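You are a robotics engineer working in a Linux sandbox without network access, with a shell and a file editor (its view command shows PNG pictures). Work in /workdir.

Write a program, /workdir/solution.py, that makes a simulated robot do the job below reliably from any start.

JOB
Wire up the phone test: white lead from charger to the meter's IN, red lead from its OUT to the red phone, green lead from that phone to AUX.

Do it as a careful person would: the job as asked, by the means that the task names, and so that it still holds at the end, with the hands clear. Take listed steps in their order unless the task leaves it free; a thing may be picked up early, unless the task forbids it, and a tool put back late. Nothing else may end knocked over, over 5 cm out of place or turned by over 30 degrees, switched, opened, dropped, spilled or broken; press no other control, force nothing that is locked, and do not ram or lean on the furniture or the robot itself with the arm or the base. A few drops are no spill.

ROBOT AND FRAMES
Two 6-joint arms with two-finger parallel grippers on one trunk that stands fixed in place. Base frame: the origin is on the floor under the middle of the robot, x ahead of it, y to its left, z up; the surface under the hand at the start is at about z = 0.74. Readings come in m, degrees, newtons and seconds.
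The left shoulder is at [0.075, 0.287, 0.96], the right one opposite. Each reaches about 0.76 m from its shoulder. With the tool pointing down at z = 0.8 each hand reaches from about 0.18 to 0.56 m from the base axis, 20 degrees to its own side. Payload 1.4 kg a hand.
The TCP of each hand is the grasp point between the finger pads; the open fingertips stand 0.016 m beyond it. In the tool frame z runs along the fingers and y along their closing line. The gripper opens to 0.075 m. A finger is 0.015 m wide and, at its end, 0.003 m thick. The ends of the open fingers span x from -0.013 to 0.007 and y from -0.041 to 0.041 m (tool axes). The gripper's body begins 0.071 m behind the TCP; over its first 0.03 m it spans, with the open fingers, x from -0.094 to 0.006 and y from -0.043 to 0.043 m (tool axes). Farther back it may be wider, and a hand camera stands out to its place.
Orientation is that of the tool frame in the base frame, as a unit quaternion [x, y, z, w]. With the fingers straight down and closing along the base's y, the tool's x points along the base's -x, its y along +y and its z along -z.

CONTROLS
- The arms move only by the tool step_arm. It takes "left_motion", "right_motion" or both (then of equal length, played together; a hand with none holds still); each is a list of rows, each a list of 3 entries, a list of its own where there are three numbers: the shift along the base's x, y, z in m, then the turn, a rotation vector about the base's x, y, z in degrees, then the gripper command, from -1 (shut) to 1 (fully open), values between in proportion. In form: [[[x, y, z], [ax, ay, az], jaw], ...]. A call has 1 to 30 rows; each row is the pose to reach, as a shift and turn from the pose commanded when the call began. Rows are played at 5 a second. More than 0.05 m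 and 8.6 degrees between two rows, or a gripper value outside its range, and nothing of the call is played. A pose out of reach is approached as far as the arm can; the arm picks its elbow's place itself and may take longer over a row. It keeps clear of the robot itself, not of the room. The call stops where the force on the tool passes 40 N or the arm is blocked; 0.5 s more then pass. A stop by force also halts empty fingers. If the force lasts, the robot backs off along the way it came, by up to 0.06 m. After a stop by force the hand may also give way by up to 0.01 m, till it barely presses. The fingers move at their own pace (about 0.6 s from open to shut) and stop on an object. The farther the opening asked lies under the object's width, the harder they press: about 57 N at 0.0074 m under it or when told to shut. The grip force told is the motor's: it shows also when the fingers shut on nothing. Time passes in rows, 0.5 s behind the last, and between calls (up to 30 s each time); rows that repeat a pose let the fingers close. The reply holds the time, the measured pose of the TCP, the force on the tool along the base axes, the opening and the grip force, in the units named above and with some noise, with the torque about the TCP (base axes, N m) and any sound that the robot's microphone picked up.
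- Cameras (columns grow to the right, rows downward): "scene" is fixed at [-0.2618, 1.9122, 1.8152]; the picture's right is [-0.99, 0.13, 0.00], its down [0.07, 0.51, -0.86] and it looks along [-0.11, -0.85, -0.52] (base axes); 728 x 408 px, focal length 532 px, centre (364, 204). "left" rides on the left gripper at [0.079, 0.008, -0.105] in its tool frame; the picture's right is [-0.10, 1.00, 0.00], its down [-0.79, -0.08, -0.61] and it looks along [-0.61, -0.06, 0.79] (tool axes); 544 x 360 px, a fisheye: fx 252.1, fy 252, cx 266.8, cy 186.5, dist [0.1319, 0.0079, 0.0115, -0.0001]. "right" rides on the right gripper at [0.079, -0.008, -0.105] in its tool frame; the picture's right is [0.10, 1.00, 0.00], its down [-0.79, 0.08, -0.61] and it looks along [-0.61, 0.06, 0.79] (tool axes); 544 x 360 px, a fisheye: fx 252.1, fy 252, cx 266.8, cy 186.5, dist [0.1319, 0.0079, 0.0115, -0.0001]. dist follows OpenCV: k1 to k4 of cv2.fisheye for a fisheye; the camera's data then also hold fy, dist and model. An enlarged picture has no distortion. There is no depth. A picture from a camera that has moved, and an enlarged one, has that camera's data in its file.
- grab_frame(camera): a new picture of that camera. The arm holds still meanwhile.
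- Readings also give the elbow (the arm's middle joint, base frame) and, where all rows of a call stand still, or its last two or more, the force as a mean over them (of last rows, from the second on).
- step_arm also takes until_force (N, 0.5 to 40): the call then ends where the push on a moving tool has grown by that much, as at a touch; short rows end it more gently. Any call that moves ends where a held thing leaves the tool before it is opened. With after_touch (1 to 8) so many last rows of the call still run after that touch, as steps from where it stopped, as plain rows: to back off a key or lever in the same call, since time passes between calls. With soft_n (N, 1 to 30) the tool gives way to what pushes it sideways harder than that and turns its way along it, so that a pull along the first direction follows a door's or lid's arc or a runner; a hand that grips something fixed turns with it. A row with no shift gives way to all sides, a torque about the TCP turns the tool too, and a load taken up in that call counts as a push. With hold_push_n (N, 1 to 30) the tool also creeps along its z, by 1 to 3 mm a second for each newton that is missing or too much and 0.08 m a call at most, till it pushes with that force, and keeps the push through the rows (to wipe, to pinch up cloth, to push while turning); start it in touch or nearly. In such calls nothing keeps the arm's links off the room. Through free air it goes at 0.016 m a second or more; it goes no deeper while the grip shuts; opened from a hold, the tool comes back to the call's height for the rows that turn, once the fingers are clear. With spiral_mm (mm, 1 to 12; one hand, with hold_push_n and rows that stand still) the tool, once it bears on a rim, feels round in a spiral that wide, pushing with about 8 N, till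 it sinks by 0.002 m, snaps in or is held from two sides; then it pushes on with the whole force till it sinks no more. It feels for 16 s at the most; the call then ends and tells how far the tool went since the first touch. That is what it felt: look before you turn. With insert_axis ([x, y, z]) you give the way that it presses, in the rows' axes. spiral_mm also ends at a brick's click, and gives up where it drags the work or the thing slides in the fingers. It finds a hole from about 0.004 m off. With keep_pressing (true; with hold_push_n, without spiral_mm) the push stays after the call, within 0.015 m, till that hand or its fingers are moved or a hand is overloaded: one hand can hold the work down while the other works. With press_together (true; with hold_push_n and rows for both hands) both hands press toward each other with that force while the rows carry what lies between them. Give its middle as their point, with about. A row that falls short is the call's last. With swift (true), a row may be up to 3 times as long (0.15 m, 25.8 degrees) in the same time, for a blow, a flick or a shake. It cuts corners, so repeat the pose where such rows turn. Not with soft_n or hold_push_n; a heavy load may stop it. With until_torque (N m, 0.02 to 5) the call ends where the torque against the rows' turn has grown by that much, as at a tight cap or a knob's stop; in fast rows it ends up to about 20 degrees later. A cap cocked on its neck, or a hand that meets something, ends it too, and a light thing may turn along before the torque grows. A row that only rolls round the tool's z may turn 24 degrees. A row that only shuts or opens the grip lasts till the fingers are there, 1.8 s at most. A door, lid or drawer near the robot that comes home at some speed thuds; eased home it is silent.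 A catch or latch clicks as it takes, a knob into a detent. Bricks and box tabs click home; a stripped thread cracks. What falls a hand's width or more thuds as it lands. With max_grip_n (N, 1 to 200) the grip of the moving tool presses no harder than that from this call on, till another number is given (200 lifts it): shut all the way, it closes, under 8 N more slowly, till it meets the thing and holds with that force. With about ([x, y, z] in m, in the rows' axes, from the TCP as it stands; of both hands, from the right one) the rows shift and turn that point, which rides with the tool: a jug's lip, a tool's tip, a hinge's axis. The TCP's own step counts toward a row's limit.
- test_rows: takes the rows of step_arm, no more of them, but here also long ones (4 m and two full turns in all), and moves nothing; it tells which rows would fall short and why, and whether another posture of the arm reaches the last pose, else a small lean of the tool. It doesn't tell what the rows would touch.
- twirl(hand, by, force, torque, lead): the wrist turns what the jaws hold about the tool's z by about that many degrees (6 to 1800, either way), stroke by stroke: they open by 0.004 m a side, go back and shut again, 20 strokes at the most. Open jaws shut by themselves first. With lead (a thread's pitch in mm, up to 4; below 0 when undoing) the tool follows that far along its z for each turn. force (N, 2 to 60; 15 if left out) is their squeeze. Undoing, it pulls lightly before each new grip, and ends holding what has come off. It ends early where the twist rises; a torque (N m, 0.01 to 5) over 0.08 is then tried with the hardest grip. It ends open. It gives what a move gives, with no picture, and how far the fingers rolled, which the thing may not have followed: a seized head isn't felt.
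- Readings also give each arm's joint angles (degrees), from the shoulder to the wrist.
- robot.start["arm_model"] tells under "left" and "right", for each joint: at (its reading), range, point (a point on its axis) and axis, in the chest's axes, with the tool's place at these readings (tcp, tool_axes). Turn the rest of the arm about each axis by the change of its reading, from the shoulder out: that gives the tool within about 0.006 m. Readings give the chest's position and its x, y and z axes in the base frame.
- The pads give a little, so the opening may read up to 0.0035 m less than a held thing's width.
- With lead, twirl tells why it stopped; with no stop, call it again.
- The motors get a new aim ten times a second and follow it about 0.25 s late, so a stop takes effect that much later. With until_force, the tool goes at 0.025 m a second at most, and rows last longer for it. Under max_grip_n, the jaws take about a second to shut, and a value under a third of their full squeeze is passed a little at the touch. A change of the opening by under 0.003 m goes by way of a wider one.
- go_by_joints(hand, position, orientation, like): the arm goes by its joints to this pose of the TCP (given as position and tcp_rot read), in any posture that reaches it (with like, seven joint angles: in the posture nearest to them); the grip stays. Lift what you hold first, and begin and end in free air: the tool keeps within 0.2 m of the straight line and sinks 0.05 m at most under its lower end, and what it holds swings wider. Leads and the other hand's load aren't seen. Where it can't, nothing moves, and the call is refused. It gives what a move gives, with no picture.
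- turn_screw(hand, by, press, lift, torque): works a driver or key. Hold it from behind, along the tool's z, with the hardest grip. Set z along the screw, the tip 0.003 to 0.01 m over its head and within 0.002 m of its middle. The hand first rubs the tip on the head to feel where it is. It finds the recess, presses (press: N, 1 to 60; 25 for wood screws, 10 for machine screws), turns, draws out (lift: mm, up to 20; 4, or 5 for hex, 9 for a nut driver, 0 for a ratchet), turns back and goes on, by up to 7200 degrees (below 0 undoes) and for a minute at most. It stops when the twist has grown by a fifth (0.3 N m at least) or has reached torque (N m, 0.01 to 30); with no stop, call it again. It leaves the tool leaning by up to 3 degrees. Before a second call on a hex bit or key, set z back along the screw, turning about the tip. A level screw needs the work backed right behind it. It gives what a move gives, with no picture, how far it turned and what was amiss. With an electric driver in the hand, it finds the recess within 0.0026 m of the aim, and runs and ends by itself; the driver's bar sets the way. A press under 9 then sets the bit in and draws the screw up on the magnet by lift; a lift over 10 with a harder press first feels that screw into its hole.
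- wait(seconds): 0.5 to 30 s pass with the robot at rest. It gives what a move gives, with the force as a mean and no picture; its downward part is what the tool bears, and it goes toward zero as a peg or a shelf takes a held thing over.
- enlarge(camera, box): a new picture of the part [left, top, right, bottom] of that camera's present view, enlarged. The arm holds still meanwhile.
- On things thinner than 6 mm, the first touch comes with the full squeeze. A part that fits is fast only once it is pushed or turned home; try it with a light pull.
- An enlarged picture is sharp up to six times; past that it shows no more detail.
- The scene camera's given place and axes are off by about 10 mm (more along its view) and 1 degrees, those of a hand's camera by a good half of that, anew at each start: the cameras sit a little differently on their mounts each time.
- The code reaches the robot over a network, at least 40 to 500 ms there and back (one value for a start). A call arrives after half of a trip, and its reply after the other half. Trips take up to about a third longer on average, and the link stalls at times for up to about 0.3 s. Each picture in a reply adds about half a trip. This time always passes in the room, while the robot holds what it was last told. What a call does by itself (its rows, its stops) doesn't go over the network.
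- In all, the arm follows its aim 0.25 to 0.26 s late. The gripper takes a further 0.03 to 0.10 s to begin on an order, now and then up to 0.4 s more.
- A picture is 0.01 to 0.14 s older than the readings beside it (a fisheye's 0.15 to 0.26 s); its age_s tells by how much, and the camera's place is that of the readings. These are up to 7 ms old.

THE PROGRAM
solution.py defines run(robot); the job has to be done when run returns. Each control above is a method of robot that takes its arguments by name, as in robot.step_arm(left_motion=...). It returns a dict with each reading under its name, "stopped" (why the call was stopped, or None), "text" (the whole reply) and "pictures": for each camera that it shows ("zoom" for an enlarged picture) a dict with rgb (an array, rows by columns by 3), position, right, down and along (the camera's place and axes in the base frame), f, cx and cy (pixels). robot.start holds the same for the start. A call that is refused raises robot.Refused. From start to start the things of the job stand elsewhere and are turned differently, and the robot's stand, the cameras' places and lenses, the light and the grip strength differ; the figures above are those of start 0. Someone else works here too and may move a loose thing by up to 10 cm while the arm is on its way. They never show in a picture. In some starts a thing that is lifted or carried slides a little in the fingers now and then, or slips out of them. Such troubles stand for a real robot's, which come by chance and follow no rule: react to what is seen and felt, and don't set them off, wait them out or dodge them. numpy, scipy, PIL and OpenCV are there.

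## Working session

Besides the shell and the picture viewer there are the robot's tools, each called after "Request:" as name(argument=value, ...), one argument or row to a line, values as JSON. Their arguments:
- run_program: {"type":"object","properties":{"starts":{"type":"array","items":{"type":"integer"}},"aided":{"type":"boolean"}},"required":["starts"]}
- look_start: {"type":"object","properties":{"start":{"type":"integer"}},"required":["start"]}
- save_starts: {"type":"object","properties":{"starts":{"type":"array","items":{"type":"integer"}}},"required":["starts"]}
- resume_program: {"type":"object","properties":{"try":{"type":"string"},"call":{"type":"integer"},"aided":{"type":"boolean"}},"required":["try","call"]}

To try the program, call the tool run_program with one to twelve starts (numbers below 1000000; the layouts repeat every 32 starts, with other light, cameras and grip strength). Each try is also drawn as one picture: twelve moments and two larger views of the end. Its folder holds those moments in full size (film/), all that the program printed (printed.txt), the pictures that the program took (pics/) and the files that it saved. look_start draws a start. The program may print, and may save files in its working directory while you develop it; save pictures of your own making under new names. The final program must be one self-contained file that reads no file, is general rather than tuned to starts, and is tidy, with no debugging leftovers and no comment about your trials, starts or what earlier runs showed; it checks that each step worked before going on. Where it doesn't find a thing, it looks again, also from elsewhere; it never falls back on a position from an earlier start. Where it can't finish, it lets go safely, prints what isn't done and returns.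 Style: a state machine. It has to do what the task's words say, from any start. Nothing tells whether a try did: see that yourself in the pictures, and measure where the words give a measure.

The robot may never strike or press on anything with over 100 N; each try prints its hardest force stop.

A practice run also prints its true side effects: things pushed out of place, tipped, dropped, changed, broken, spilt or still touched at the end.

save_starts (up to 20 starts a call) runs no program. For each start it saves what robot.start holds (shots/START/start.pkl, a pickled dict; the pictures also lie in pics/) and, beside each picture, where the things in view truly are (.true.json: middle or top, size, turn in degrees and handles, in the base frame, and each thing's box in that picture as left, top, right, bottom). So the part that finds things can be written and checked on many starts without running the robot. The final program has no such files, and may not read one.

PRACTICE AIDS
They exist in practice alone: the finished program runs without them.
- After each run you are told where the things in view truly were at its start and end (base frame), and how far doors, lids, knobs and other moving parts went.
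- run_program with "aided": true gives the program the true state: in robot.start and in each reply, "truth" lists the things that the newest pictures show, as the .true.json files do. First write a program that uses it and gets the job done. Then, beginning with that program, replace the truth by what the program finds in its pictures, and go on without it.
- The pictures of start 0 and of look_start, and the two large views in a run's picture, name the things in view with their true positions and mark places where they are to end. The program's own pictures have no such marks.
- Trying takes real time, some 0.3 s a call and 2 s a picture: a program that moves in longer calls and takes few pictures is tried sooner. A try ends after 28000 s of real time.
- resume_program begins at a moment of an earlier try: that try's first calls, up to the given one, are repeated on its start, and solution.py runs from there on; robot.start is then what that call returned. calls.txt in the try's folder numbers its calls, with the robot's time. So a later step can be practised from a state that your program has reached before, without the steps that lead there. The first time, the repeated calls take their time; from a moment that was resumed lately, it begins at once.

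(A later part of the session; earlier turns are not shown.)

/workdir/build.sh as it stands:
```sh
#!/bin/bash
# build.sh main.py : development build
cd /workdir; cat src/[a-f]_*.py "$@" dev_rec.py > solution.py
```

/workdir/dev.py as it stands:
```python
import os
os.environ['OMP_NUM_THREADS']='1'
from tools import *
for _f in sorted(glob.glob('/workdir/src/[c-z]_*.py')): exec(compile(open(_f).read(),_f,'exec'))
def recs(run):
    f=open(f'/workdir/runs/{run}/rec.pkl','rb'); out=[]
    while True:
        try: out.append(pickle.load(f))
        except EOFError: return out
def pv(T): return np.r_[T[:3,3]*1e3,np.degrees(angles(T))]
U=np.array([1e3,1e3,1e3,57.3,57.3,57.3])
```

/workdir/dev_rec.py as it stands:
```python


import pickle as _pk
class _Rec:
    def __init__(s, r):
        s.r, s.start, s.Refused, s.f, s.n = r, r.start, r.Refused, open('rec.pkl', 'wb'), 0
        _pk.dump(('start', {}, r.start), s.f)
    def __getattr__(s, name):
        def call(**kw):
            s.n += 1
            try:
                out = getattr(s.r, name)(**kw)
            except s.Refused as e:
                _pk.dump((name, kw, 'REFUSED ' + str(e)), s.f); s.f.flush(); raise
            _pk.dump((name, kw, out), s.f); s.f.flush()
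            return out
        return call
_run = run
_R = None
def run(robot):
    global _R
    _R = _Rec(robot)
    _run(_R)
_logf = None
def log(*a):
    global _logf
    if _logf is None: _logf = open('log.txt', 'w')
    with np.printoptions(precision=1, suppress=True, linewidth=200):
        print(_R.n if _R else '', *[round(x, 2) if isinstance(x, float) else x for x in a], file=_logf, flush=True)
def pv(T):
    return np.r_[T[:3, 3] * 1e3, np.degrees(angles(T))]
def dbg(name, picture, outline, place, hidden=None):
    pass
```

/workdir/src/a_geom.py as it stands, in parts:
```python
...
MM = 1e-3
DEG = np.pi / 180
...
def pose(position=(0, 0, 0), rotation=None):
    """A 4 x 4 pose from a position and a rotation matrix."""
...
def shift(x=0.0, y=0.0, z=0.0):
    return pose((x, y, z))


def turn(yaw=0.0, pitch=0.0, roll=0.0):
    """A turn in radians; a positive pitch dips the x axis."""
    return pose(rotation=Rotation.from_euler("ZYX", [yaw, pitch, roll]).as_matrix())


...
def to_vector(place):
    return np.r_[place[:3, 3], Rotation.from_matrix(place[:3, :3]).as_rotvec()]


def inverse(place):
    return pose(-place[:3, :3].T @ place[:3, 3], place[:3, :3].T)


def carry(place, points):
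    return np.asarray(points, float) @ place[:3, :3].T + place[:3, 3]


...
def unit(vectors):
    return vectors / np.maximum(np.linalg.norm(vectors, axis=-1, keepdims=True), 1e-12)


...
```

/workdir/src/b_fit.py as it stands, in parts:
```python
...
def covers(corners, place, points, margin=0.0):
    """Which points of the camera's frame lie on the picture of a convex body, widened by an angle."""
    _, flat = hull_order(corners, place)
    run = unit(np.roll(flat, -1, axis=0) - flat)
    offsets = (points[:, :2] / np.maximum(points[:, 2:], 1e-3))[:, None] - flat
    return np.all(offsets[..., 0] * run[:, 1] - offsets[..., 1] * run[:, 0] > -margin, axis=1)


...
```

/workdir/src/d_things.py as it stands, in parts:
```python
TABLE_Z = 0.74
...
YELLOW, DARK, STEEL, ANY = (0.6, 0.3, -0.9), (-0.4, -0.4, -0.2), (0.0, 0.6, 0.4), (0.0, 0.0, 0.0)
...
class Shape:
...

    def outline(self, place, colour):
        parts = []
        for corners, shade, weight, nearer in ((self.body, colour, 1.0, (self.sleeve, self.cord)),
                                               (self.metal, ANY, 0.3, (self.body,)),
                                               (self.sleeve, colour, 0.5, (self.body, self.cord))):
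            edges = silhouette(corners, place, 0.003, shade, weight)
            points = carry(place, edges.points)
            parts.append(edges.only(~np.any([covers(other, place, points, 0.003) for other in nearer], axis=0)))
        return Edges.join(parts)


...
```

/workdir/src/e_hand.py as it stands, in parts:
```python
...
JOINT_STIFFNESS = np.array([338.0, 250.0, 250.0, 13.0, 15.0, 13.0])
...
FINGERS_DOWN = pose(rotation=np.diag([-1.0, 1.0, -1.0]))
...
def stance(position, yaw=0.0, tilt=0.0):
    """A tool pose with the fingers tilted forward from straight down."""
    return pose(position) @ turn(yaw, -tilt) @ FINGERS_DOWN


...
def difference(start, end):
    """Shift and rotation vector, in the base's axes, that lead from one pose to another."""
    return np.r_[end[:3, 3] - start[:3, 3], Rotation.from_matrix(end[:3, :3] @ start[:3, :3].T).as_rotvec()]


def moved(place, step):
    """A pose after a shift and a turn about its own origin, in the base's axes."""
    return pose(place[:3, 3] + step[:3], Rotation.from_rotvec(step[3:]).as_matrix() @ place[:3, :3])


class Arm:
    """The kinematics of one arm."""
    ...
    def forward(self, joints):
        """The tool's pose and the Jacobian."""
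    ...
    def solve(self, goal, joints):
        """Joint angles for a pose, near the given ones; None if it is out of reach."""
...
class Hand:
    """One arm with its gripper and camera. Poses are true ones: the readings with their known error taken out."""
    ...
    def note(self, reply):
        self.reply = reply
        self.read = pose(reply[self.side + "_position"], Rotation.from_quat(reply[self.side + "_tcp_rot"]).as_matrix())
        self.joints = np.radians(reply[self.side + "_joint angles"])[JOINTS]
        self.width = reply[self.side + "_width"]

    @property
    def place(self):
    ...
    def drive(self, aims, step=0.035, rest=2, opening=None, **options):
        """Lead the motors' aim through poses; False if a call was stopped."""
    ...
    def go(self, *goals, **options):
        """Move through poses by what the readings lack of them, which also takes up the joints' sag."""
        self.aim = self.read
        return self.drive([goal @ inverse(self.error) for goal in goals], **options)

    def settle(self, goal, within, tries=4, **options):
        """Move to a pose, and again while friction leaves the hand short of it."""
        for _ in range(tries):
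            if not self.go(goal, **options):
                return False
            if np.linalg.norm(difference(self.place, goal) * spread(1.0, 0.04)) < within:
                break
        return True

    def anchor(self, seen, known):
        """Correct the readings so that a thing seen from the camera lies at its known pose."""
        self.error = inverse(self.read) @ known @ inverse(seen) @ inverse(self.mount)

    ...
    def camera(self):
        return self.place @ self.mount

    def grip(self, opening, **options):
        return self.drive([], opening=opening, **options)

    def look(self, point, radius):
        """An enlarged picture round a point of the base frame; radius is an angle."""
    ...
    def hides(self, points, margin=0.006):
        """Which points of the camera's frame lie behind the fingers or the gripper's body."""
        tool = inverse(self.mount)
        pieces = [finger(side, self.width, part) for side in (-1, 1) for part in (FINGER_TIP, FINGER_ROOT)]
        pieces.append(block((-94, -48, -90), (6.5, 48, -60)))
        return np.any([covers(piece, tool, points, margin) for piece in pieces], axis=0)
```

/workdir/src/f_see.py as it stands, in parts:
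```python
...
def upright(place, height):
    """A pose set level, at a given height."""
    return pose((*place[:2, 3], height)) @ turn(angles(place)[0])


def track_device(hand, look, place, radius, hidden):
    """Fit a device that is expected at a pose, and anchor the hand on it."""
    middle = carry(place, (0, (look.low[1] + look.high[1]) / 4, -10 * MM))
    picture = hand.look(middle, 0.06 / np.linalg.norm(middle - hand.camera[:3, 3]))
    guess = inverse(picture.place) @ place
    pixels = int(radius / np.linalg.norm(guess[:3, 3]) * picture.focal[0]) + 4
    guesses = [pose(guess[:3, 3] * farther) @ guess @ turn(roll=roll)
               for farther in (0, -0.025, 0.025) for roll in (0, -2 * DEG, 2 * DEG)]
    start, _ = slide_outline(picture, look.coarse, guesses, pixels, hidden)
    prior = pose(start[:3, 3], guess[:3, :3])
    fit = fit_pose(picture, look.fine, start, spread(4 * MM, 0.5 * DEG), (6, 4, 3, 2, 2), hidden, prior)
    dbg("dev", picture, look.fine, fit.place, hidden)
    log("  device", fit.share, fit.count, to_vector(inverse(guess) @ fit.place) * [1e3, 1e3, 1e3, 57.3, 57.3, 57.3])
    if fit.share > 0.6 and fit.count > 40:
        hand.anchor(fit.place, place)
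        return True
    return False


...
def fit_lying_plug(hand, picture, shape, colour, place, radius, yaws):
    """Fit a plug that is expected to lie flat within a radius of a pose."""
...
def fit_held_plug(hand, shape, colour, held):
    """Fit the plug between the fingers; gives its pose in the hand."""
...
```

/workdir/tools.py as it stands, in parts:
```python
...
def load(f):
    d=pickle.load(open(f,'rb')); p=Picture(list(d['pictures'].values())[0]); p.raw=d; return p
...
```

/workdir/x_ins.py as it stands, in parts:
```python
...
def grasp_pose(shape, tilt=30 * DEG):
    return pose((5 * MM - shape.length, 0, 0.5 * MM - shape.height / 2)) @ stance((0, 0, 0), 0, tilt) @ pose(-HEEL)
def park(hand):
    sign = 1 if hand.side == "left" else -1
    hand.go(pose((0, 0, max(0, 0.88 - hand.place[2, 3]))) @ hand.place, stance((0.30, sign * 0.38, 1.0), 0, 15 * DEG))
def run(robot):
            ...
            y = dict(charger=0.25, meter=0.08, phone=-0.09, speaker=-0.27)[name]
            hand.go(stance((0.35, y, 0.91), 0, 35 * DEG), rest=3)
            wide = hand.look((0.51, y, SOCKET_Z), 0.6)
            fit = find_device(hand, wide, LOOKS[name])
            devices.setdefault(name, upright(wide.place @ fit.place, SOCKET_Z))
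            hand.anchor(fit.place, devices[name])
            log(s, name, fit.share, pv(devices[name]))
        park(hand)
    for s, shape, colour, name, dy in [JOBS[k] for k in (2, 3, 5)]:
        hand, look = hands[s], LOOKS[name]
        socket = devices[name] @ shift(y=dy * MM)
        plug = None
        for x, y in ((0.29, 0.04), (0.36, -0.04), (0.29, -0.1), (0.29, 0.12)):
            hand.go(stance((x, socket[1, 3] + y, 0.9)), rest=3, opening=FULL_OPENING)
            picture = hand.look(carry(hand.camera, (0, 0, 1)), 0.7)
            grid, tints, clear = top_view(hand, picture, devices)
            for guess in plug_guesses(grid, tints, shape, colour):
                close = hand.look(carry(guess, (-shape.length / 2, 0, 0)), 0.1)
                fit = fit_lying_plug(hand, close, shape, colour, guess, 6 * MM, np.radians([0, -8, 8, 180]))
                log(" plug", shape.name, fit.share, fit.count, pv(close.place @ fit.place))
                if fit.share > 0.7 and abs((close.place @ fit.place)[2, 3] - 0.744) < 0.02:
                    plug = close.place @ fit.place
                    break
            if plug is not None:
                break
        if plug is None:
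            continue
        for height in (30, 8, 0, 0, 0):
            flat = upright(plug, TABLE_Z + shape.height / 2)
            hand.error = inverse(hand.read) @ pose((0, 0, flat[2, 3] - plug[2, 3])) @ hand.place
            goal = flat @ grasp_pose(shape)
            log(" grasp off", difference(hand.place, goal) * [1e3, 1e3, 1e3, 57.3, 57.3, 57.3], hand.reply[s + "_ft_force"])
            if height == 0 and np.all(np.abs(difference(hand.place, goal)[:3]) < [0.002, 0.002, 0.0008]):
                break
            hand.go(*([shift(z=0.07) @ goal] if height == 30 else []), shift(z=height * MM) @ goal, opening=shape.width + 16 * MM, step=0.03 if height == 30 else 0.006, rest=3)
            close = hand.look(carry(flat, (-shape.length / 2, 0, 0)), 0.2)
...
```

View /workdir/view/a.png

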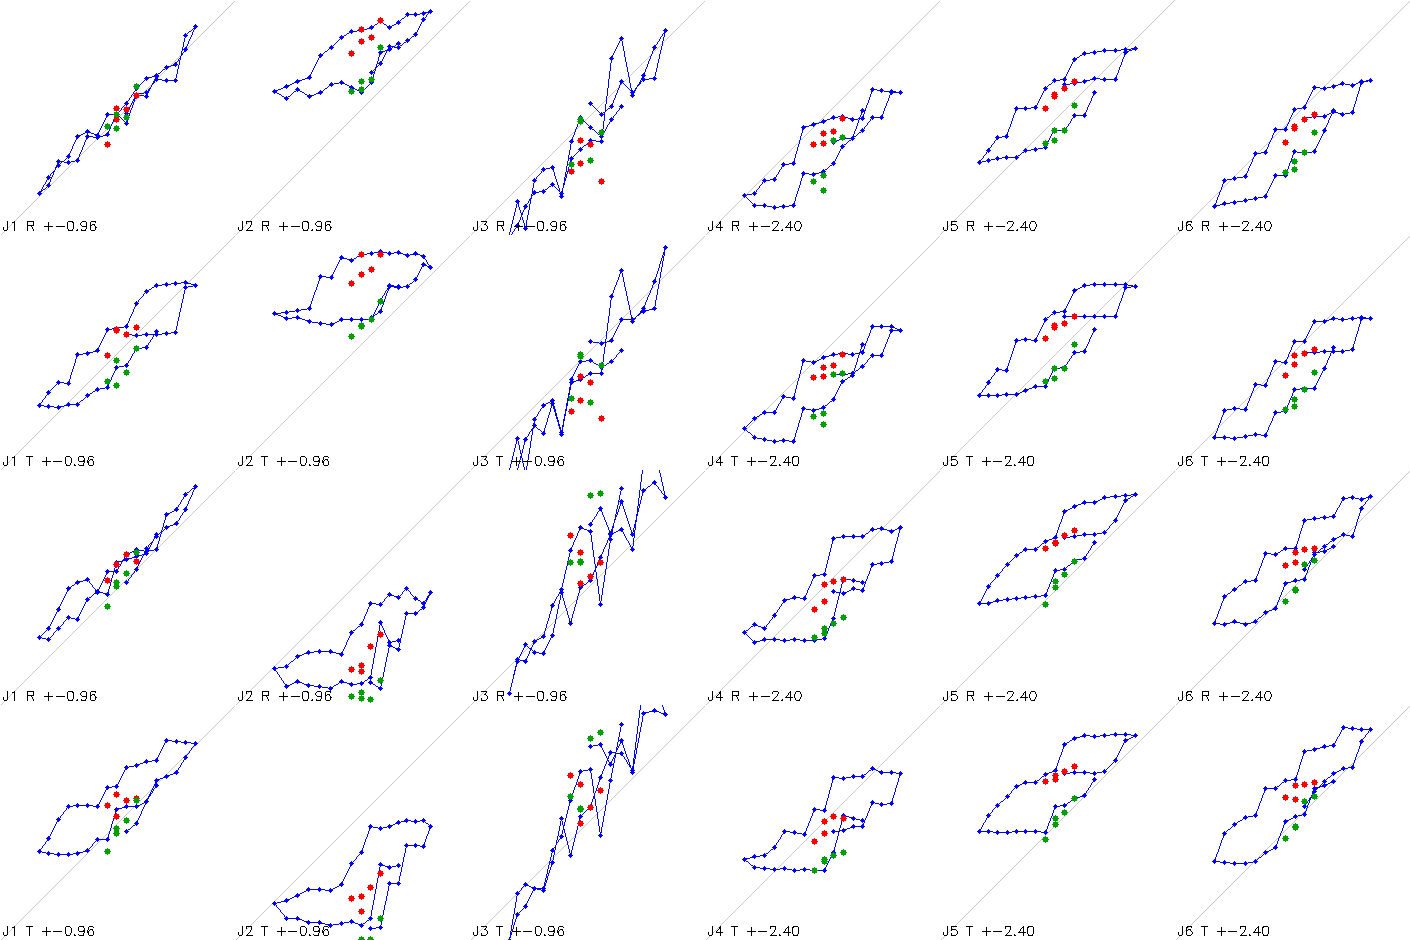

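```bash
cd /workdir && cat > hys2.py <<'EOF'
from dev import *
for run in sys.argv[1:]:
    rows,q0,av=pickle.load(open(f'runs/{run}/hys.pkl','rb'))['left']; A=Arm.__new__(Arm); vars(A).update(av)
    T0,J=A.forward(q0); R=recs(run)
    cmd=pose(R[0][2]['left_position'],Rotation.from_quat(R[0][2]['left_tcp_rot']).as_matrix()); C=[]
    for n,k,o in R[1:]:
        if 'left_motion' in k:
            a,b,_=k['left_motion'][-1]; cmd=moved(cmd,np.r_[a,np.radians(b)]); C.append(cmd)
    C=C[2:]
    for r,c in list(zip(rows,C))[7:36]:
        q=np.degrees(np.linalg.solve(J,difference(c,r[3])))
        print(r[0],pv(c@FINGERS_DOWN),'lag',q,r[5]['left_torque'])
EOF
python hys2.py 013_start6
```

```text
8 [405.17  26.54 785.1   -2.4  -27.9    7.55] lag [ 0.03 -0.13 -0.01 -0.16 -0.51 -0.17] [-0.03, 0.01, -0.03]
7 [406.34  25.65 786.04  -2.4  -28.02   7.23] lag [ 0.04 -0.15  0.51 -0.05 -0.32 -0.05] [-0.01, 0.03, 0.01]
6 [407.51  24.75 786.98  -2.4  -28.14   6.9 ] lag [-0.   -0.05  0.48  0.19 -0.13  0.18] [0.02, 0.0, -0.02]
5 [408.69  23.86 787.94  -2.4  -28.27   6.58] lag [ 0.04  0.1  -0.15  0.37  0.05  0.34] [-0.02, 0.02, 0.0]
4 [409.86  22.98 788.9   -2.41 -28.39   6.26] lag [-0.17  0.1   0.09  0.41  0.15  0.18] [0.02, -0.04, 0.05]
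3 [411.04  22.09 789.88  -2.41 -28.52   5.93] lag [-0.1   0.19  0.14  0.61  0.36  0.34] [0.0, 0.01, 0.04]
2 [412.22  21.22 790.86  -2.41 -28.65   5.61] lag [-0.    0.18  0.03  0.82  0.5   0.53] [0.04, -0.05, 0.02]
1 [413.4   20.34 791.86  -2.42 -28.78   5.29] lag [ 0.03  0.27 -0.07  0.98  0.58  0.67] [0.04, 0.0, 0.05]
0 [414.58  19.48 792.87  -2.42 -28.91   4.97] lag [-0.02  0.18 -0.04  0.43  0.26  0.29] [0.01, 0.0, 0.02]
-1 [415.76  18.61 793.89  -2.43 -29.05   4.65] lag [ 0.06  0.19 -0.26  0.62  0.38  0.5 ] [0.02, 0.0, 0.02]
-2 [416.95  17.75 794.92  -2.44 -29.18   4.33] lag [-0.03  0.1   0.07  0.34  0.4   0.57] [0.05, 0.04, 0.05]
-3 [418.13  16.9  795.96  -2.45 -29.32   4.01] lag [ 0.15  0.2  -0.2   0.57  0.61  0.8 ] [0.02, -0.01, 0.02]
-4 [419.32  16.05 797.01  -2.46 -29.46   3.7 ] lag [ 0.21  0.3  -0.28  0.72  0.69  0.44] [0.03, -0.02, 0.04]
-5 [420.5   15.2  798.07  -2.46 -29.6    3.38] lag [ 0.24  0.38 -0.2   0.61  0.7   0.63] [0.04, -0.02, 0.06]
-6 [421.69  14.36 799.14  -2.47 -29.75   3.06] lag [ 0.15  0.43 -0.06  0.55  0.66  0.68] [0.02, 0.02, 0.02]
-7 [422.88  13.53 800.22  -2.49 -29.89   2.75] lag [ 0.07  0.45 -0.13  0.83  0.63  0.73] [0.02, 0.0, 0.05]
-8 [424.07  12.7  801.31  -2.5  -30.04   2.44] lag [ 0.08  0.53 -0.32  0.87  0.49  0.4 ] [0.01, -0.01, 0.06]
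-7 [422.88  13.53 800.22  -2.49 -29.89   2.75] lag [-0.01  0.29 -0.11  0.47  0.29  0.17] [0.07, 0.0, 0.05]
-6 [421.69  14.36 799.14  -2.47 -29.75   3.06] lag [-0.    0.23 -0.2   0.33  0.16  0.02] [0.03, 0.0, 0.02]
-5 [420.5   15.2  798.07  -2.46 -29.6    3.38] lag [ 0.01  0.11 -0.1   0.11  0.   -0.24] [-0.02, 0.02, 0.05]
-4 [419.32  16.05 797.01  -2.46 -29.46   3.7 ] lag [-0.09  0.01 -0.14 -0.1  -0.18 -0.4 ] [-0.01, 0.0, 0.0]
-3 [418.13  16.9  795.96  -2.45 -29.32   4.01] lag [-0.   -0.1   0.04 -0.3  -0.35 -0.42] [-0.02, 0.02, -0.03]
-2 [416.95  17.75 794.92  -2.44 -29.18   4.33] lag [-0.02 -0.12  0.1  -0.52 -0.52 -0.53] [0.0, 0.02, -0.01]
-1 [415.76  18.61 793.89  -2.43 -29.05   4.65] lag [-0.12 -0.23  0.34 -0.72 -0.71 -0.24] [-0.04, -0.02, -0.05]
0 [414.58  19.48 792.87  -2.42 -28.91   4.97] lag [ 0.06 -0.31  0.45 -0.88 -0.4  -0.36] [-0.02, 0.04, -0.01]
1 [413.4   20.34 791.86  -2.42 -28.78   5.29] lag [ 0.01 -0.34  0.33 -0.67 -0.58 -0.54] [-0.05, -0.01, -0.04]
2 [412.22  21.22 790.86  -2.41 -28.65   5.61] lag [-0.06  0.03 -0.34 -0.05 -0.6  -0.19] [-0.07, 0.01, -0.01]
3 [411.04  22.09 789.88  -2.41 -28.52   5.93] lag [-0.11 -0.2   0.1  -0.29 -0.78 -0.36] [-0.05, 0.01, -0.01]
4 [409.86  22.98 788.9   -2.41 -28.39   6.26] lag [-0.04 -0.25  0.43 -0.51 -0.66 -0.46] [-0.03, 0.03, -0.03]
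```

```bash
cd /workdir && cat > x_q.py <<'EOF'


def run(robot):
    import pickle
    hand = Hand(robot, "left")
    hand.go(stance((0.41, 0.15, 0.9), 0, 30 * DEG), stance((0.41, 0.15, 0.80), 0, 30 * DEG), rest=3)
    out = []
    for d, n in (([0, 0, 0, 0, 0, 0], 10), ([0.00025, 0, 0, 0, 0, 0], 50), ([0, 0, 0.00025, 0, 0, 0], 40), ([0, -0.00025, 0, 0, 0, 0], 40), ([0, 0, 0, 0, 0.07 * DEG, 0], 40)):
        rows = []
        for k in range(n):
            hand.drive([moved(hand.aim, np.array(d))], rest=1)
            rows.append((hand.aim, hand.read))
        out.append(rows)
    pickle.dump(out, open("q.pkl", "wb"))
EOF
./build.sh x_q.py
```

```text
(no output)
```

Request:
run_program(
  starts=[6],
)

```text
start 6: the program ran to its end; ended at 188 s after 181 calls; force stops 0; side effects: none; picture: runs/014_start6/film.png
truly, at the start (base frame, m): white lead middle [0.321, 0.162, 0.742]; white wide plug middle [0.439, 0.161, 0.744], turned -119.0 degrees; white small plug middle [0.372, 0.066, 0.744], turned -119.0 degrees; red lead middle [0.356, -0.022, 0.742]; red wide plug middle [0.451, 0.05, 0.744], turned -82.0 degrees; red small plug middle [0.455, -0.07, 0.744], turned -82.0 degrees; green lead middle [0.213, -0.255, 0.741]; green jack plug middle [0.287, -0.158, 0.744], turned -66.0 degrees; green jack plug middle [0.325, -0.272, 0.744], turned -66.0 degrees; burnt charging board middle [0.3, 0.39, 0.743], turned -90.0 degrees; new charging board middle [0.35, 0.5, 0.751], turned -90.0 degrees; board rest middle [0.35, 0.5, 0.744], turned -90.0 degrees; phone leaflet middle [0.566, 0.69, 0.882], turned -90.0 degrees
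truly, at the end (base frame, m): white lead middle [0.321, 0.162, 0.742]; white wide plug middle [0.439, 0.161, 0.744], turned -119.0 degrees; white small plug middle [0.372, 0.066, 0.744], turned -119.0 degrees; red lead middle [0.356, -0.022, 0.742]; red wide plug middle [0.451, 0.05, 0.744], turned -82.0 degrees; red small plug middle [0.455, -0.07, 0.744], turned -82.0 degrees; green lead middle [0.213, -0.255, 0.741]; green jack plug middle [0.287, -0.158, 0.744], turned -66.0 degrees; green jack plug middle [0.325, -0.272, 0.744], turned -66.0 degrees; burnt charging board middle [0.3, 0.39, 0.743], turned -90.0 degrees; board rest middle [0.35, 0.5, 0.744], turned -90.0 degrees; new charging board middle [0.35, 0.5, 0.751], turned -90.0 degrees
```

```bash
cd /workdir && cat > q.py <<'EOF'
from dev import *
out=pickle.load(open(f'runs/{sys.argv[1]}/q.pkl','rb')); rows=sum(out,[]); T0=rows[0][0]
A=np.array([difference(T0,a) for a,r in rows])*U; R=np.array([difference(T0,r) for a,r in rows])*U
im=np.full((900,1300,3),255,np.uint8)
for j in range(6):
    s=25 if j<3 else 60; y0=75+150*j; e=R[:,j]-A[:,j]; e-=e.mean()
    for k in range(-2,3): cv2.line(im,(0,y0+k*s),(1300,y0+k*s),(225,225,225)) if abs(k*s)<75 else 0
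    for i in range(1,len(e)): cv2.line(im,(7*i-7,int(y0-e[i-1]*s)),(7*i,int(y0-e[i]*s)),(255,0,0)); cv2.circle(im,(7*i,int(y0-e[i]*s)),2,(0,0,255),-1)
    cv2.putText(im,'x y z rx ry rz'.split()[j],(2,y0-50),0,0.6,(0,0,0))
for b in np.cumsum([len(r) for r in out]): cv2.line(im,(7*b-3,0),(7*b-3,900),(0,150,0))
cv2.imwrite('view/a.png',im)
EOF
python q.py 014_start6
```

```text
(no output)
```

View /workdir/view/a.png

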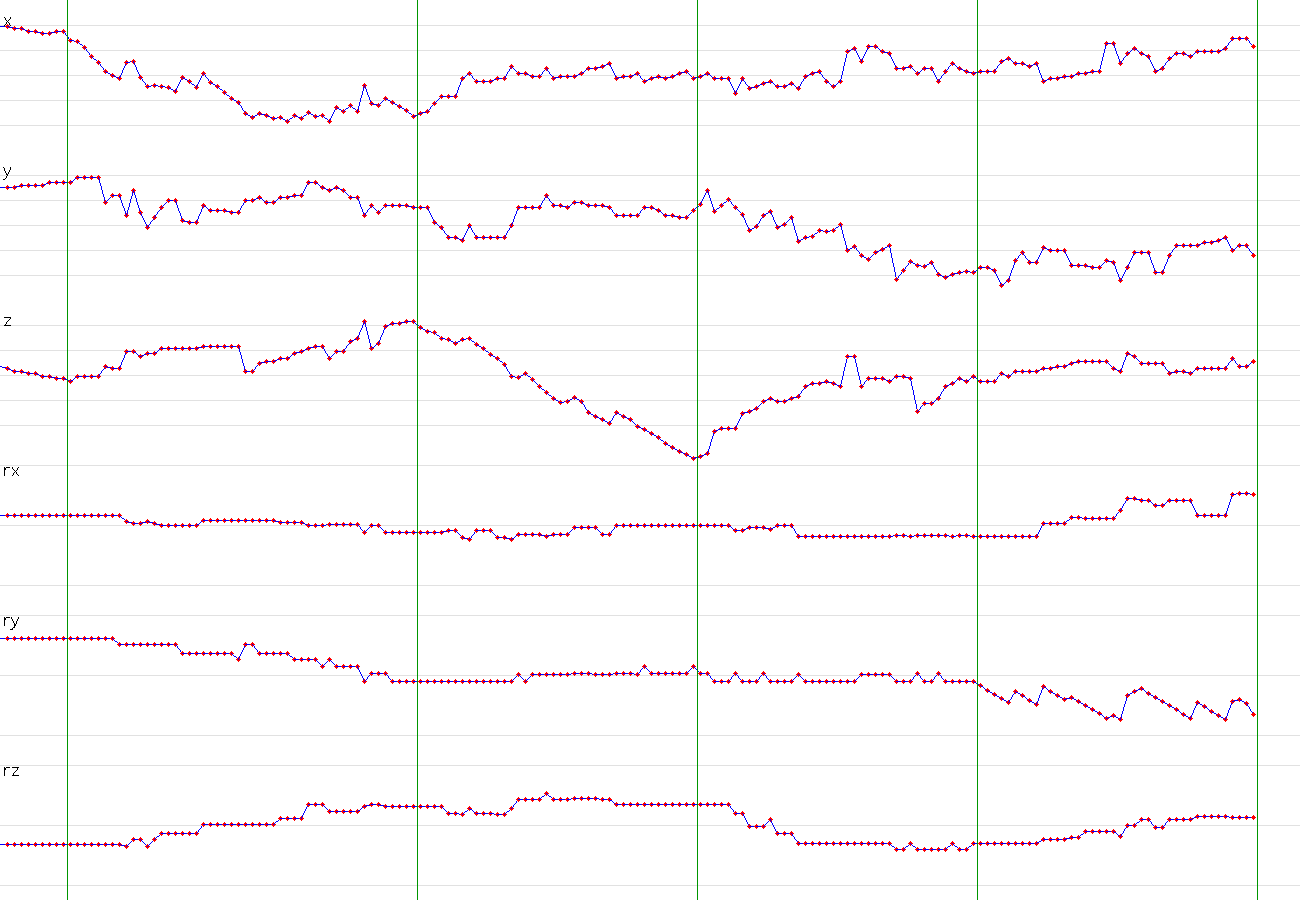

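```bash
cd /workdir && python - <<'EOF'
s=open('src/e_hand.py').read()
old=s[s.index('    def settle(self'):s.index('    def anchor(self')]
new='''    def nudge(self, step, **options):
        """Move the motors' aim on by a shift and a turn in the base's axes."""
        return self.drive([moved(self.aim, step)], **options)

    def spring(self, point, force):
        """The change of aim with which the soft joints press at a point with a force, and the tool does not turn."""
        tool, jacobian = self.arm.forward(self.joints)
        wrench = np.r_[force, np.cross(point - self.place[:3, 3], force)]
        return difference(tool, self.arm.forward(self.joints + jacobian.T @ wrench / JOINT_STIFFNESS)[0])

'''
s=s.replace(old,new).replace('''        self.width = reply[self.side + "_width"]
''','''        self.width = reply[self.side + "_width"]
        self.force = np.array(reply.get(self.side + "_mean force", reply[self.side + "_ft_force"]))
''')
open('src/e_hand.py','w').write(s)
s=open('src/d_things.py').read()
s=s.replace('''    def outline(self, place, colour):
        parts = []
        for corners, shade, weight, nearer in ((self.body, colour, 1.0, (self.sleeve, self.cord)),
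                                               (self.metal, ANY, 0.3, (self.body,)),
                                               (self.sleeve, colour, 0.5, (self.body, self.cord))):
''','''    def outline(self, place, colour):
        parts = []
        for corners, shade, weight, nearer in ((self.body, colour, 1.0, (self.sleeve, self.cord)),
                                               (self.sleeve, colour, 0.5, (self.body, self.cord))):
''')
open('src/d_things.py','w').write(s)
s=open('src/f_see.py').read()
s=s.replace("(0, (look.low[1] + look.high[1]) / 4, -10 * MM)","(0, (look.low[1] + look.high[1]) / 2.6, -8 * MM)").replace("0.06 / np.linalg.norm(middle - hand","0.062 / np.linalg.norm(middle - hand")
s=s.replace('''    log("  device", fit.share, fit.count, to_vector(inverse(guess) @ fit.place) * [1e3, 1e3, 1e3, 57.3, 57.3, 57.3])
''','''    if fit.share < 0.8:
        log("  device", fit.share, fit.count, to_vector(inverse(guess) @ fit.place) * [1e3, 1e3, 1e3, 57.3, 57.3, 57.3])
''')
open('src/f_see.py','w').write(s)
s=open('x_ins.py').read()
s=s[:s.index('        for height in (30, 8, 0, 0, 0):')].replace('(2, 3, 5)','(0, 1, 2, 3, 4, 5)').replace('(0.29, 0.04), (0.36, -0.04), (0.29, -0.1), (0.29, 0.12)','(0.30, 0.04), (0.36, -0.04), (0.30, -0.1), (0.30, 0.12)')
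s=s.replace('shift(y=dy * MM)','shift(y=dy * MM * look.scale)').replace('pose((5 * MM - shape.length, 0, 0.5 * MM - shape.height / 2))','pose((5 * MM - shape.length, 0, -shape.height / 2))')
s+='''        for height in (30, 7, 0):
            flat = upright(plug, TABLE_Z + shape.height / 2)
            hand.error = inverse(hand.read) @ pose((0, 0, flat[2, 3] - plug[2, 3])) @ hand.place
            goal = flat @ grasp_pose(shape)
            if height:
                hand.go(*([shift(z=0.07) @ goal] if height == 30 else []), shift(z=height * MM) @ goal, opening=shape.width + 16 * MM, step=0.03 if height == 30 else 0.006, rest=3)
            else:
                free = hand.force[2]
                for k in range(14):
                    step = difference(hand.place, goal) * 0.5
                    step[2] = -max(0.7 * MM, -step[2] * 0.8)
                    hand.nudge(step)
                    if hand.force[2] > 5.5:
                        break
            close = hand.look(carry(flat, (-shape.length / 2, 0, 0)), 0.2)
            fit = fit_lying_plug(hand, close, shape, colour, flat, (12 if height == 30 else 4) * MM, np.radians([0, -4, 4]))
            plug = close.place @ fit.place
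        log("TABLE", shape.name, colour, k, free, hand.force, fit.share, pv(grasp_pose(shape) @ inverse(hand.place) @ plug))
        hand.grip(0.0, rest=4)
        held = inverse(grasp_pose(shape))
        hand.go(shift(z=0.015) @ hand.place, shift(-0.03, 0, 0.045) @ hand.place, step=0.01)
        def hidden(points):
            place = inverse(hand.mount) @ held
            return hand.hides(points) | np.any([covers(c, place, points, 0.005) for c in (shape.body, shape.metal, shape.sleeve, shape.cord)], axis=0)
        def tip():
            return inverse(socket) @ hand.place @ held @ shift(shape.reach)
        for gap in (45, 14):
            fit = fit_held_plug(hand, shape, colour, held)
            held = fit.place
            log(" held", fit.share, fit.count, pv(grasp_pose(shape) @ held), hand.width * 1e3)
            hand.go(socket @ shift(-shape.reach - gap * MM, 0, gap * 0.3 * MM) @ inverse(held), step=0.02)
            track_device(hand, look, devices[name], 15 * MM, hidden)
        axis = socket[:3, 0]
        def press(force):
            return hand.spring(carry(hand.place @ held, (shape.reach, 0, 0)), axis * force)
        for off in ((0, -14 if dy == 0 else 12, 0) if name == "phone" else (0, 0, -8), (0, 0, 0)):
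            target = socket @ pose(np.array(off) * MM)
            xs, force = [], 0
            for k in range(40):
                t = inverse(target) @ socket @ tip()
                x, side = t[0, 3], np.hypot(t[1, 3], t[2, 3])
                step = difference(hand.place, target @ shift(x - shape.reach) @ inverse(held)) * 0.6
                forward = np.clip(-x * 0.25, 0.8 * MM, 3 * MM) if side < 0.7 * MM + max(0, -x - 2 * MM) * 0.5 or (any(off) and side < 2 * MM) else 0
                if forward:
                    xs.append(x)
                stalled = len(xs) > 3 and xs[-1] - xs[-4] < 0.6 * MM and x > -5 * MM
                if stalled or x > 3 * MM:
                    break
                hand.nudge(step + np.r_[axis * forward, 0, 0, 0], rest=1)
                if x > -8 * MM:
                    track_device(hand, look, devices[name], 2 * MM, hidden)
                if not any(off):
                    log("  creep", pv(tip()), hand.force)
            if any(off):
                hand.nudge(press(3))
                fit = fit_held_plug(hand, shape, colour, held)
                held = fit.place
                track_device(hand, look, devices[name], 2 * MM, hidden)
                log("FACE", name, shape.name, colour, k, pv(tip()), hand.force, pv(grasp_pose(shape) @ held))
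                ray = unit(carry(inverse(socket), hand.camera[:3, 3]) - tip()[:3, 3])
                held = held @ pose(-ray * tip()[0, 3] / ray[0])
                hand.nudge(-press(3) - np.r_[axis * 0.007, 0, 0, 0])
                hand.go(socket @ shift(-shape.reach - 9 * MM) @ inverse(held), step=0.005)
                track_device(hand, look, devices[name], 4 * MM, hidden)
        base, x0 = hand.aim, tip()[0, 3]
        for force in (1, 2, 4, 6, 8, 11, 14, 18, 8, 0, -3, 0):
            lead = max(0, tip()[0, 3] - x0) + 1 * MM
            ok = hand.drive([moved(pose(axis * lead) @ base, press(force))], step=0.003, rest=2)
            track_device(hand, look, devices[name], 3 * MM, hidden)
            log(" push", force, pv(tip()), hand.force, [k + str(v) for k, v in hand.reply.items() if not k.startswith(("left", "right", "chest", "text", "pict", "t", "stop"))], hand.reply["stopped"])
            if not ok:
                break
        log(" held", pv(grasp_pose(shape) @ fit_held_plug(hand, shape, colour, held).place))
        hand.grip(shape.width + 8 * MM, rest=3)
        hand.go(pose(-hand.place[:3, 2] * 0.02 + (-0.01, 0, 0)) @ hand.place, step=0.008)
        dbg("end", hand.look(socket[:3, 3], 0.3), None, None) if True else 0
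        park(hand)
'''
open('x_ins.py','w').write(s)
EOF
./build.sh x_ins.py
```

```text
(no output)
```

Request:
run_program(
  starts=[2],
)

```text
start 2: the program ran to its end; ended at 865 s after 695 calls; force stops 1, the hardest at 42 N; side effects: none; picture: runs/015_start2/film.png
truly, at the start (base frame, m): white lead middle [0.338, 0.306, 0.742]; white wide plug middle [0.385, 0.414, 0.744], turned -52.0 degrees; white small plug middle [0.446, 0.316, 0.744], turned -52.0 degrees; red lead middle [0.336, 0.112, 0.742]; red wide plug middle [0.455, 0.106, 0.744], turned -122.0 degrees; red small plug middle [0.38, 0.011, 0.744], turned -122.0 degrees; green lead middle [0.326, -0.074, 0.742]; green jack plug middle [0.442, -0.037, 0.744], turned -101.0 degrees; green jack plug middle [0.408, -0.153, 0.744], turned -101.0 degrees; burnt charging board middle [0.3, 0.54, 0.743], turned -90.0 degrees
truly, at the end (base frame, m): white lead middle [0.353, 0.245, 0.753]; white wide plug middle [0.434, 0.33, 0.744], turned -79.0 degrees; white small plug middle [0.461, 0.187, 0.78], turned -90.0 degrees; red lead middle [0.361, 0.045, 0.748]; red wide plug middle [0.454, 0.099, 0.744], turned -96.0 degrees; red small plug middle [0.46, -0.011, 0.778], turned -90.0 degrees; green lead middle [0.366, -0.105, 0.761]; green jack plug middle [0.464, -0.04, 0.78], turned -90.0 degrees; green jack plug middle [0.462, -0.17, 0.78], turned -90.0 degrees; burnt charging board middle [0.3, 0.54, 0.743], turned -90.0 degrees; board rest middle [0.35, 0.65, 0.744], turned -90.0 degrees; new charging board middle [0.35, 0.65, 0.751], turned -90.0 degrees
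```

```bash
cd /workdir && grep -v guess runs/015_start2/log.txt | cut -c1-150 | sed 's/\[\] None//; s/  */ /g' | head -120
```

```text
4 left True
7 left charger 1.0 [474.6 333.6 780. 0.5 0. 0. ]
10 left meter 1.0 [475.2 192.7 780. 0.6 0. 0. ]
14 right True
17 right meter 1.0 [475.2 192.7 780. 0.6 0. 0. ]
20 right phone 1.0 [475. -7.8 780. 0.8 0. 0. ]
23 right speaker 0.99 [ 484.4 -171. 780. 0.6 0. 0. ]
27 plug wide plug 0.99 93 [395.3 422.8 745.6 38.7 0.2 0.2]
37 TABLE wide plug (0.1, 0.3, 0.6) 4 1.99 [-2.9 -1.6 6.7] 0.99 [-1.7 0.6 -1.1 -0.2 0.5 0.2]
40 held 0.98 63 [-2. -0.1 -1. 0. 0.5 0.4] 14.5
43 held 0.63 31 [-1.2 0. -1.6 -0.1 8.5 0.4] 14.5
65 FACE charger wide plug (0.1, 0.3, 0.6) 11 [ 0.8 -0.2 -10.1 0. 7.6 -0.2] [-5.6 -0.4 -0.2] [-0.5 0. -2.1 0. 16.1 0.4]
69 creep [-9.4 -0.3 -1.3 0.1 0.5 -0. ] [-1.2 0.3 0.2]
70 creep [-6.6 -1. 0.2 -0. -0. 0. ] [-1.6 0.1 1.8]
72 creep [-5.9 0.3 1.3 -0. -0.2 0.1] [-2.1 -0.1 1.3]
74 creep [-4. 0.4 1.2 0. -0.1 0.1] [-2.4 0.3 1.9]
76 creep [-3.4 0.5 -0.1 0. 0. 0.1] [-3. 0.4 2.4]
78 creep [-1.6 0.7 0.6 0.1 -0.1 0.1] [-2.5 0.2 1.2]
80 creep [0.2 0.9 1.5 0. 0. 0.1] [-2.5 -0.5 -0.4]
82 creep [-0.2 0.8 0.2 -0. 0.3 0.1] [-2.2 0. 1.1]
84 creep [-0.2 0.8 0.2 -0. 0.3 0.1] [-0.2 0.3 1.9]
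86 creep [ 0.1 0.1 -0.1 -0.1 0. -0. ] [-0.1 -0.6 2.4]
88 creep [-0.8 0. -1. -0.1 0.1 -0. ] [-2.3 -0.8 1.9]
90 creep [-0.6 0. -0.9 -0. 0.1 -0. ] [-1.6 0.2 0.3]
92 creep [-0.4 -0. -0.8 -0. 0.1 -0. ] [-1.5 -0.6 -0.1]
94 creep [-0.1 0. -0.2 -0. 0. -0. ] [ 1.2 0.4 -3.6]
96 creep [ 0.6 -0. 0.2 -0.1 0.2 -0. ] [ 0.4 0. -0.9]
98 creep [ 0.5 -0.1 0.2 -0.1 0.2 -0.1] [-2.1 -0.2 1.4]
100 push 1 [ 1.1 -0.1 -0.6 -0.1 0.2 -0.1] [-3.8 -0.2 1.7] 
102 push 2 [ 1.3 -0.1 -0.7 -0.1 0.2 -0.1] [-3.4 -0.1 0.7] 
104 push 4 [ 1.6 -0.1 -0.9 -0.2 0.2 -0.1] [-3.8 -0.1 -0.6] 
106 push 6 [ 2.4 -0.2 -0.9 -0.2 0.1 -0. ] [-6.9 0.2 -3.4] 
108 push 8 [ 2.9 -0.2 -1.1 -0.2 0.1 -0. ] [-5.7 -0.5 -3.5] 
110 push 11 [ 3.3 -0.2 -1.6 -0. 0.2 -0.2] [-11.6 -0.3 -4.5] 
112 push 14 [ 3.9 -0.2 -1.5 0. 0.1 -0.1] [-14.8 -1. -5.7] 
114 push 18 [ 4.6 -0.2 -1.4 -0. 0.1 -0.2] [-16.9 -1. -8.5] 
116 push 8 [ 4.8 -0.2 -1.5 0.1 0.7 -0.1] [-8. 0.5 -2.4] 
118 push 0 [ 4.8 -0.2 -1.5 0.2 0.9 -0.1] [-0.5 0.3 -2.9] 
120 push -3 [ 4.9 -0.2 -1.5 0.2 1. -0.1] [1.5 0.1 1.4] 
122 push 0 [ 4.8 -0.2 -1.5 0.2 1. -0.1] [-4.6 -0.1 0.9] 
123 held [-1.8 0. -2.4 0.1 12.6 0.3]
130 plug small plug 0.37 17 [ 547.2 287.3 734.2 -179.4 0.4 -0.1]
131 plug small plug 0.25 13 [441.8 349. 727.8 1.6 0.6 -0.3]
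134 plug small plug 1.0 81 [453.5 332.6 749.3 42. 0.2 -0.1]
140 TABLE small plug (0.1, 0.3, 0.6) 0 6.91 [-8.8 -1. 14.2] 1.0 [ 2.2 -3. -6.5 -0.1 0.5 -0.1]
143 held 0.68 34 [ 1.3 0.1 -4.7 0.1 4.4 -0.3] 11.2
146 held 0.83 44 [ 1.7 0. -3.1 0. -0.1 0.2] 11.2
165 FACE meter small plug (0.1, 0.3, 0.6) 9 [-2.3 0.5 -8.6 1. 0.7 0.8] [-5.3 0.8 -1.1] [ 1.7 0.4 -3.2 1.2 -0.1 0.9]
170 creep [-6.3 0.9 0.1 0.5 -0.3 -0.1] [-0.6 -0.4 -2.3]
172 creep [-2.7 -0.6 3.7 -0.1 -0.5 -0.2] [-3. 0.7 0.1]
174 creep [-3.5 -0.3 1.6 -0.1 -0.2 -0.1] [-2. 0.7 1.3]
176 creep [-2.9 -0.3 -0.4 -0.1 0. -0. ] [-3.2 0.6 1.2]
178 creep [-2.1 0. -0.2 -0. 0. -0. ] [-3.3 1.2 1.4]
180 creep [-1.2 -0.2 0.1 -0. 0.1 0. ] [-2.7 1.1 0.8]
182 creep [-1.1 -0.2 0. -0. 0.1 0. ] [-4.8 0.1 3.2]
184 creep [-0.9 -0.1 0.1 -0. 0.1 0. ] [-3.3 1.6 2.6]
186 creep [-0.8 -0.1 0.1 -0. 0.3 0.1] [-4.1 0.5 2.7]
188 push 1 [ 0.5 -0.3 0. -0. 0.2 -0. ] [-6.2 1.4 5.6] 
190 push 2 [ 0.6 -0.3 -0.1 -0. 0.4 0.1] [-3.4 -0.2 5.4] 
192 push 4 [ 0.9 -0.3 -0.1 -0.1 0.4 -0.1] [-7.1 1.4 2.1] 
194 push 6 [ 1.3 -0.3 -0.1 -0. 0.4 -0.1] [-10.2 1.8 1.1] 
196 push 8 [ 1.8 -0.3 -0. -0. 0.4 -0.1] [-11.1 0.8 0.7] 
198 push 11 [ 2.4 -0.3 0. -0.1 0.4 -0.2] [-11.6 0.6 -0.8] 
200 push 14 [ 3.2 -0.2 0.1 -0.1 0.3 -0.2] [-13.7 1. -2.1] 
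202 push 18 [ 6.5 -0.1 0.4 0. -0.2 -0.3] [-17. 1.6 -7.4] ['heardsnap'] None
204 push 8 [ 6.6 -0.2 0.5 -0. 0.6 -0.1] [-11.8 1.3 0.7] 
206 push 0 [ 6.6 -0.2 0.4 -0.1 0.6 -0.1] [-6.2 1.1 6.1] 
208 push -3 [ 6.6 -0.2 0.2 -0. 0.5 -0.3] [-1. -1. 7.8] 
210 push 0 [ 6.5 -0.1 0.1 -0.1 0.6 -0.3] [-1.7 0.2 4.6] 
211 held [ 1.9 0.3 -3.3 0.9 -0.1 1. ]
218 plug wide plug 1.0 69 [468.6 103.9 745.1 -32. 0.5 -0.2]
224 TABLE wide plug (1.0, -0.5, -0.5) 0 23.81 [-5.5 0.5 11.4] 1.0 [10.3 3.5 -8.9 -0.2 -2.4 -0.3]
227 held 0.0 0 [-1. -1.5 -5.8 -0.6 14.3 -0.2] 0.0
230 held 0.0 0 [ 0. -1.5 -2.8 -0.6 13.3 -0.2] 0.0
255 FACE meter wide plug (1.0, -0.5, -0.5) 12 [10.4 -2.7 -6.7 0.2 2.7 -0.7] [-0.4 -0. 0.5] [-1. -1.8 -6.1 -0.5 17.8 -0.2]
259 creep [-9.2 1.6 -0.3 0.2 0.3 -0.3] [ 1.5 -0.5 -1. ]
260 creep [-6.5 -0.4 2. 0.2 -0.2 -0.3] [-2.2 0.9 0.5]
262 creep [-5.5 -0.2 1.5 0.1 -0.3 0.2] [-3. 0.7 1.8]
264 creep [-4.2 0.1 -0.3 0.1 -0.2 0.4] [-2.8 2.4 2.3]
266 creep [-3.3 1.4 -0.4 0.2 -0. 0.1] [-1.8 -0.1 0.3]
268 creep [-2.7 1. 0.1 0.1 -0.1 0.1] [-2.2 0.5 -0.4]
270 creep [-1. -0. 1.5 0.1 -0.3 -0.1] [-2.8 1.5 0.9]
272 creep [-1. -0. 1.2 0.1 -0.3 -0. ] [-2.1 1. 2.2]
274 creep [-1. -0. 1.1 0.1 -0.3 -0. ] [-1. 0.5 1. ]
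276 creep [ 1.2 -1.8 1.8 0.1 -0.4 -0.2] [-3.2 1.2 1.7]
278 creep [ 1.3 -1.8 1.7 0.1 -0.4 -0.2] [-0.7 -0.1 1.3]
280 creep [ 0.9 -1. -0.1 -0.3 -0.1 0. ] [-2.1 0.3 1.7]
282 creep [ 1.4 -0.3 -0.2 -0.2 -0. -0.1] [-0.3 -1.9 0.6]
284 creep [ 1.3 -0.2 -0.3 -0.3 -0. -0.1] [-1.1 -0.6 0.2]
286 creep [ 1.9 -0.5 0. -0.2 0.5 0.2] [-2.3 0.9 1.2]
288 creep [ 1. 0.1 -0.8 -0.2 0.6 0.2] [-0.2 -0.4 1.8]
290 creep [ 0.5 0.5 -1.6 -0.2 0.3 0.1] [-0.7 -0.7 1.8]
292 creep [ 0.9 0.3 -1.2 -0.2 0.2 0. ] [-1.4 1.5 0.3]
294 creep [ 1.1 1.2 -0.8 -0.2 0.1 0.3] [-0.7 1.3 0.4]
296 creep [ 1.2 1.1 -0.8 -0.1 0.1 0.3] [ 0.8 -0.6 -0.8]
298 creep [ 1.2 1.1 -0.7 -0.1 0.1 0.3] [ 1.3 -0.5 -2. ]
300 creep [ 1.1 0.6 -0.5 -0. 0.1 0.2] [ 0.6 1.6 -0.7]
302 creep [ 1.5 0.1 -0.2 0.1 -0. 0.1] [ 1.2 0.7 -0.1]
304 push 1 [ 4.4 -1.7 2.3 0.3 -0.5 -0.3] [ 1. -0.3 -1. ] 
306 push 2 [ 9.8 -2.1 6.2 0.7 -1.3 -0.6] [-2.4 0.9 0.9] 
308 push 4 [10.2 -2.2 6.3 0.9 -0.8 -0.1] [-13.8 1.9 11.6] 
310 push 6 [10.2 -2.2 6.2 0.8 -0.7 -0. ] [-18.9 2. 12.3] 
312 push 8 [10.2 -2.2 6.2 0.8 -0.7 -0. ] [-18.7 1.5 12.4] 
314 push 11 [10.3 -2.2 6.2 0.8 -0.7 0. ] [-22.5 4. 10.5] 
316 push 14 [10.3 -2.2 6.2 0.8 -0.6 0.1] [-24.1 3.5 8.8] 
318 push 18 [10.3 -2.2 6.2 0.8 -0.7 0.1] [-23.9 1.9 8.6] 
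320 push 8 [10.2 -2.2 6.3 0.6 -0.7 0. ] [-16.8 -0.8 13.1] 
322 push 0 [10. -1.6 1.7 0.3 -0.1 -0.3] [-7.6 0.7 7.7] 
324 push -3 [ 5.3 0.8 -3.7 0.1 1.2 0.1] [-0.2 -0.3 1.2] 
326 push 0 [ 4. 0.8 -3.1 -0.1 0.8 -0. ] [ 2.2 -0.9 -2. ] 
327 held [-11. 1.2 -2.1 0.6 10.8 0.3]
334 plug small plug 1.0 84 [391.3 8. 745.6 -32.3 -0.1 0. ]
346 TABLE small plug (1.0, -0.5, -0.5) 6 1.38 [-1.2 2.3 7.2] 0.98 [ 0.3 -0.2 -1.6 -0.3 0.6 1.3]
349 held 0.91 48 [-1.2 -0.2 0.9 -0.5 -1.5 -0.6] 11.3
352 held 0.98 50 [-1.7 -0.3 1.2 -0.6 -1.3 -1.5] 11.3
382 FACE phone small plug (1.0, -0.5, -0.5) 15 [ -0.4 -11.4 1.9 0.2 -1.4 0.1] [-0.5 0.2 -1.6] [-1.6 -0.1 1.1 -0.3 -1.7 -1.7]
387 creep [-7.6 -0.2 3.4 -0.2 -0.5 0.1] [-0.1 -0.2 1.9]
389 creep [-6.2 0.9 1. -0.2 -0.5 -0. ] [-4.3 -2.8 1.1]
391 creep [-4.1 1.4 0.9 -0.3 -0.2 -0.2] [-4.9 -2.9 0.5]
393 creep [-3.7 -1.2 -0.5 -0.5 0.2 -0. ] [-1.6 0. 0.2]
```

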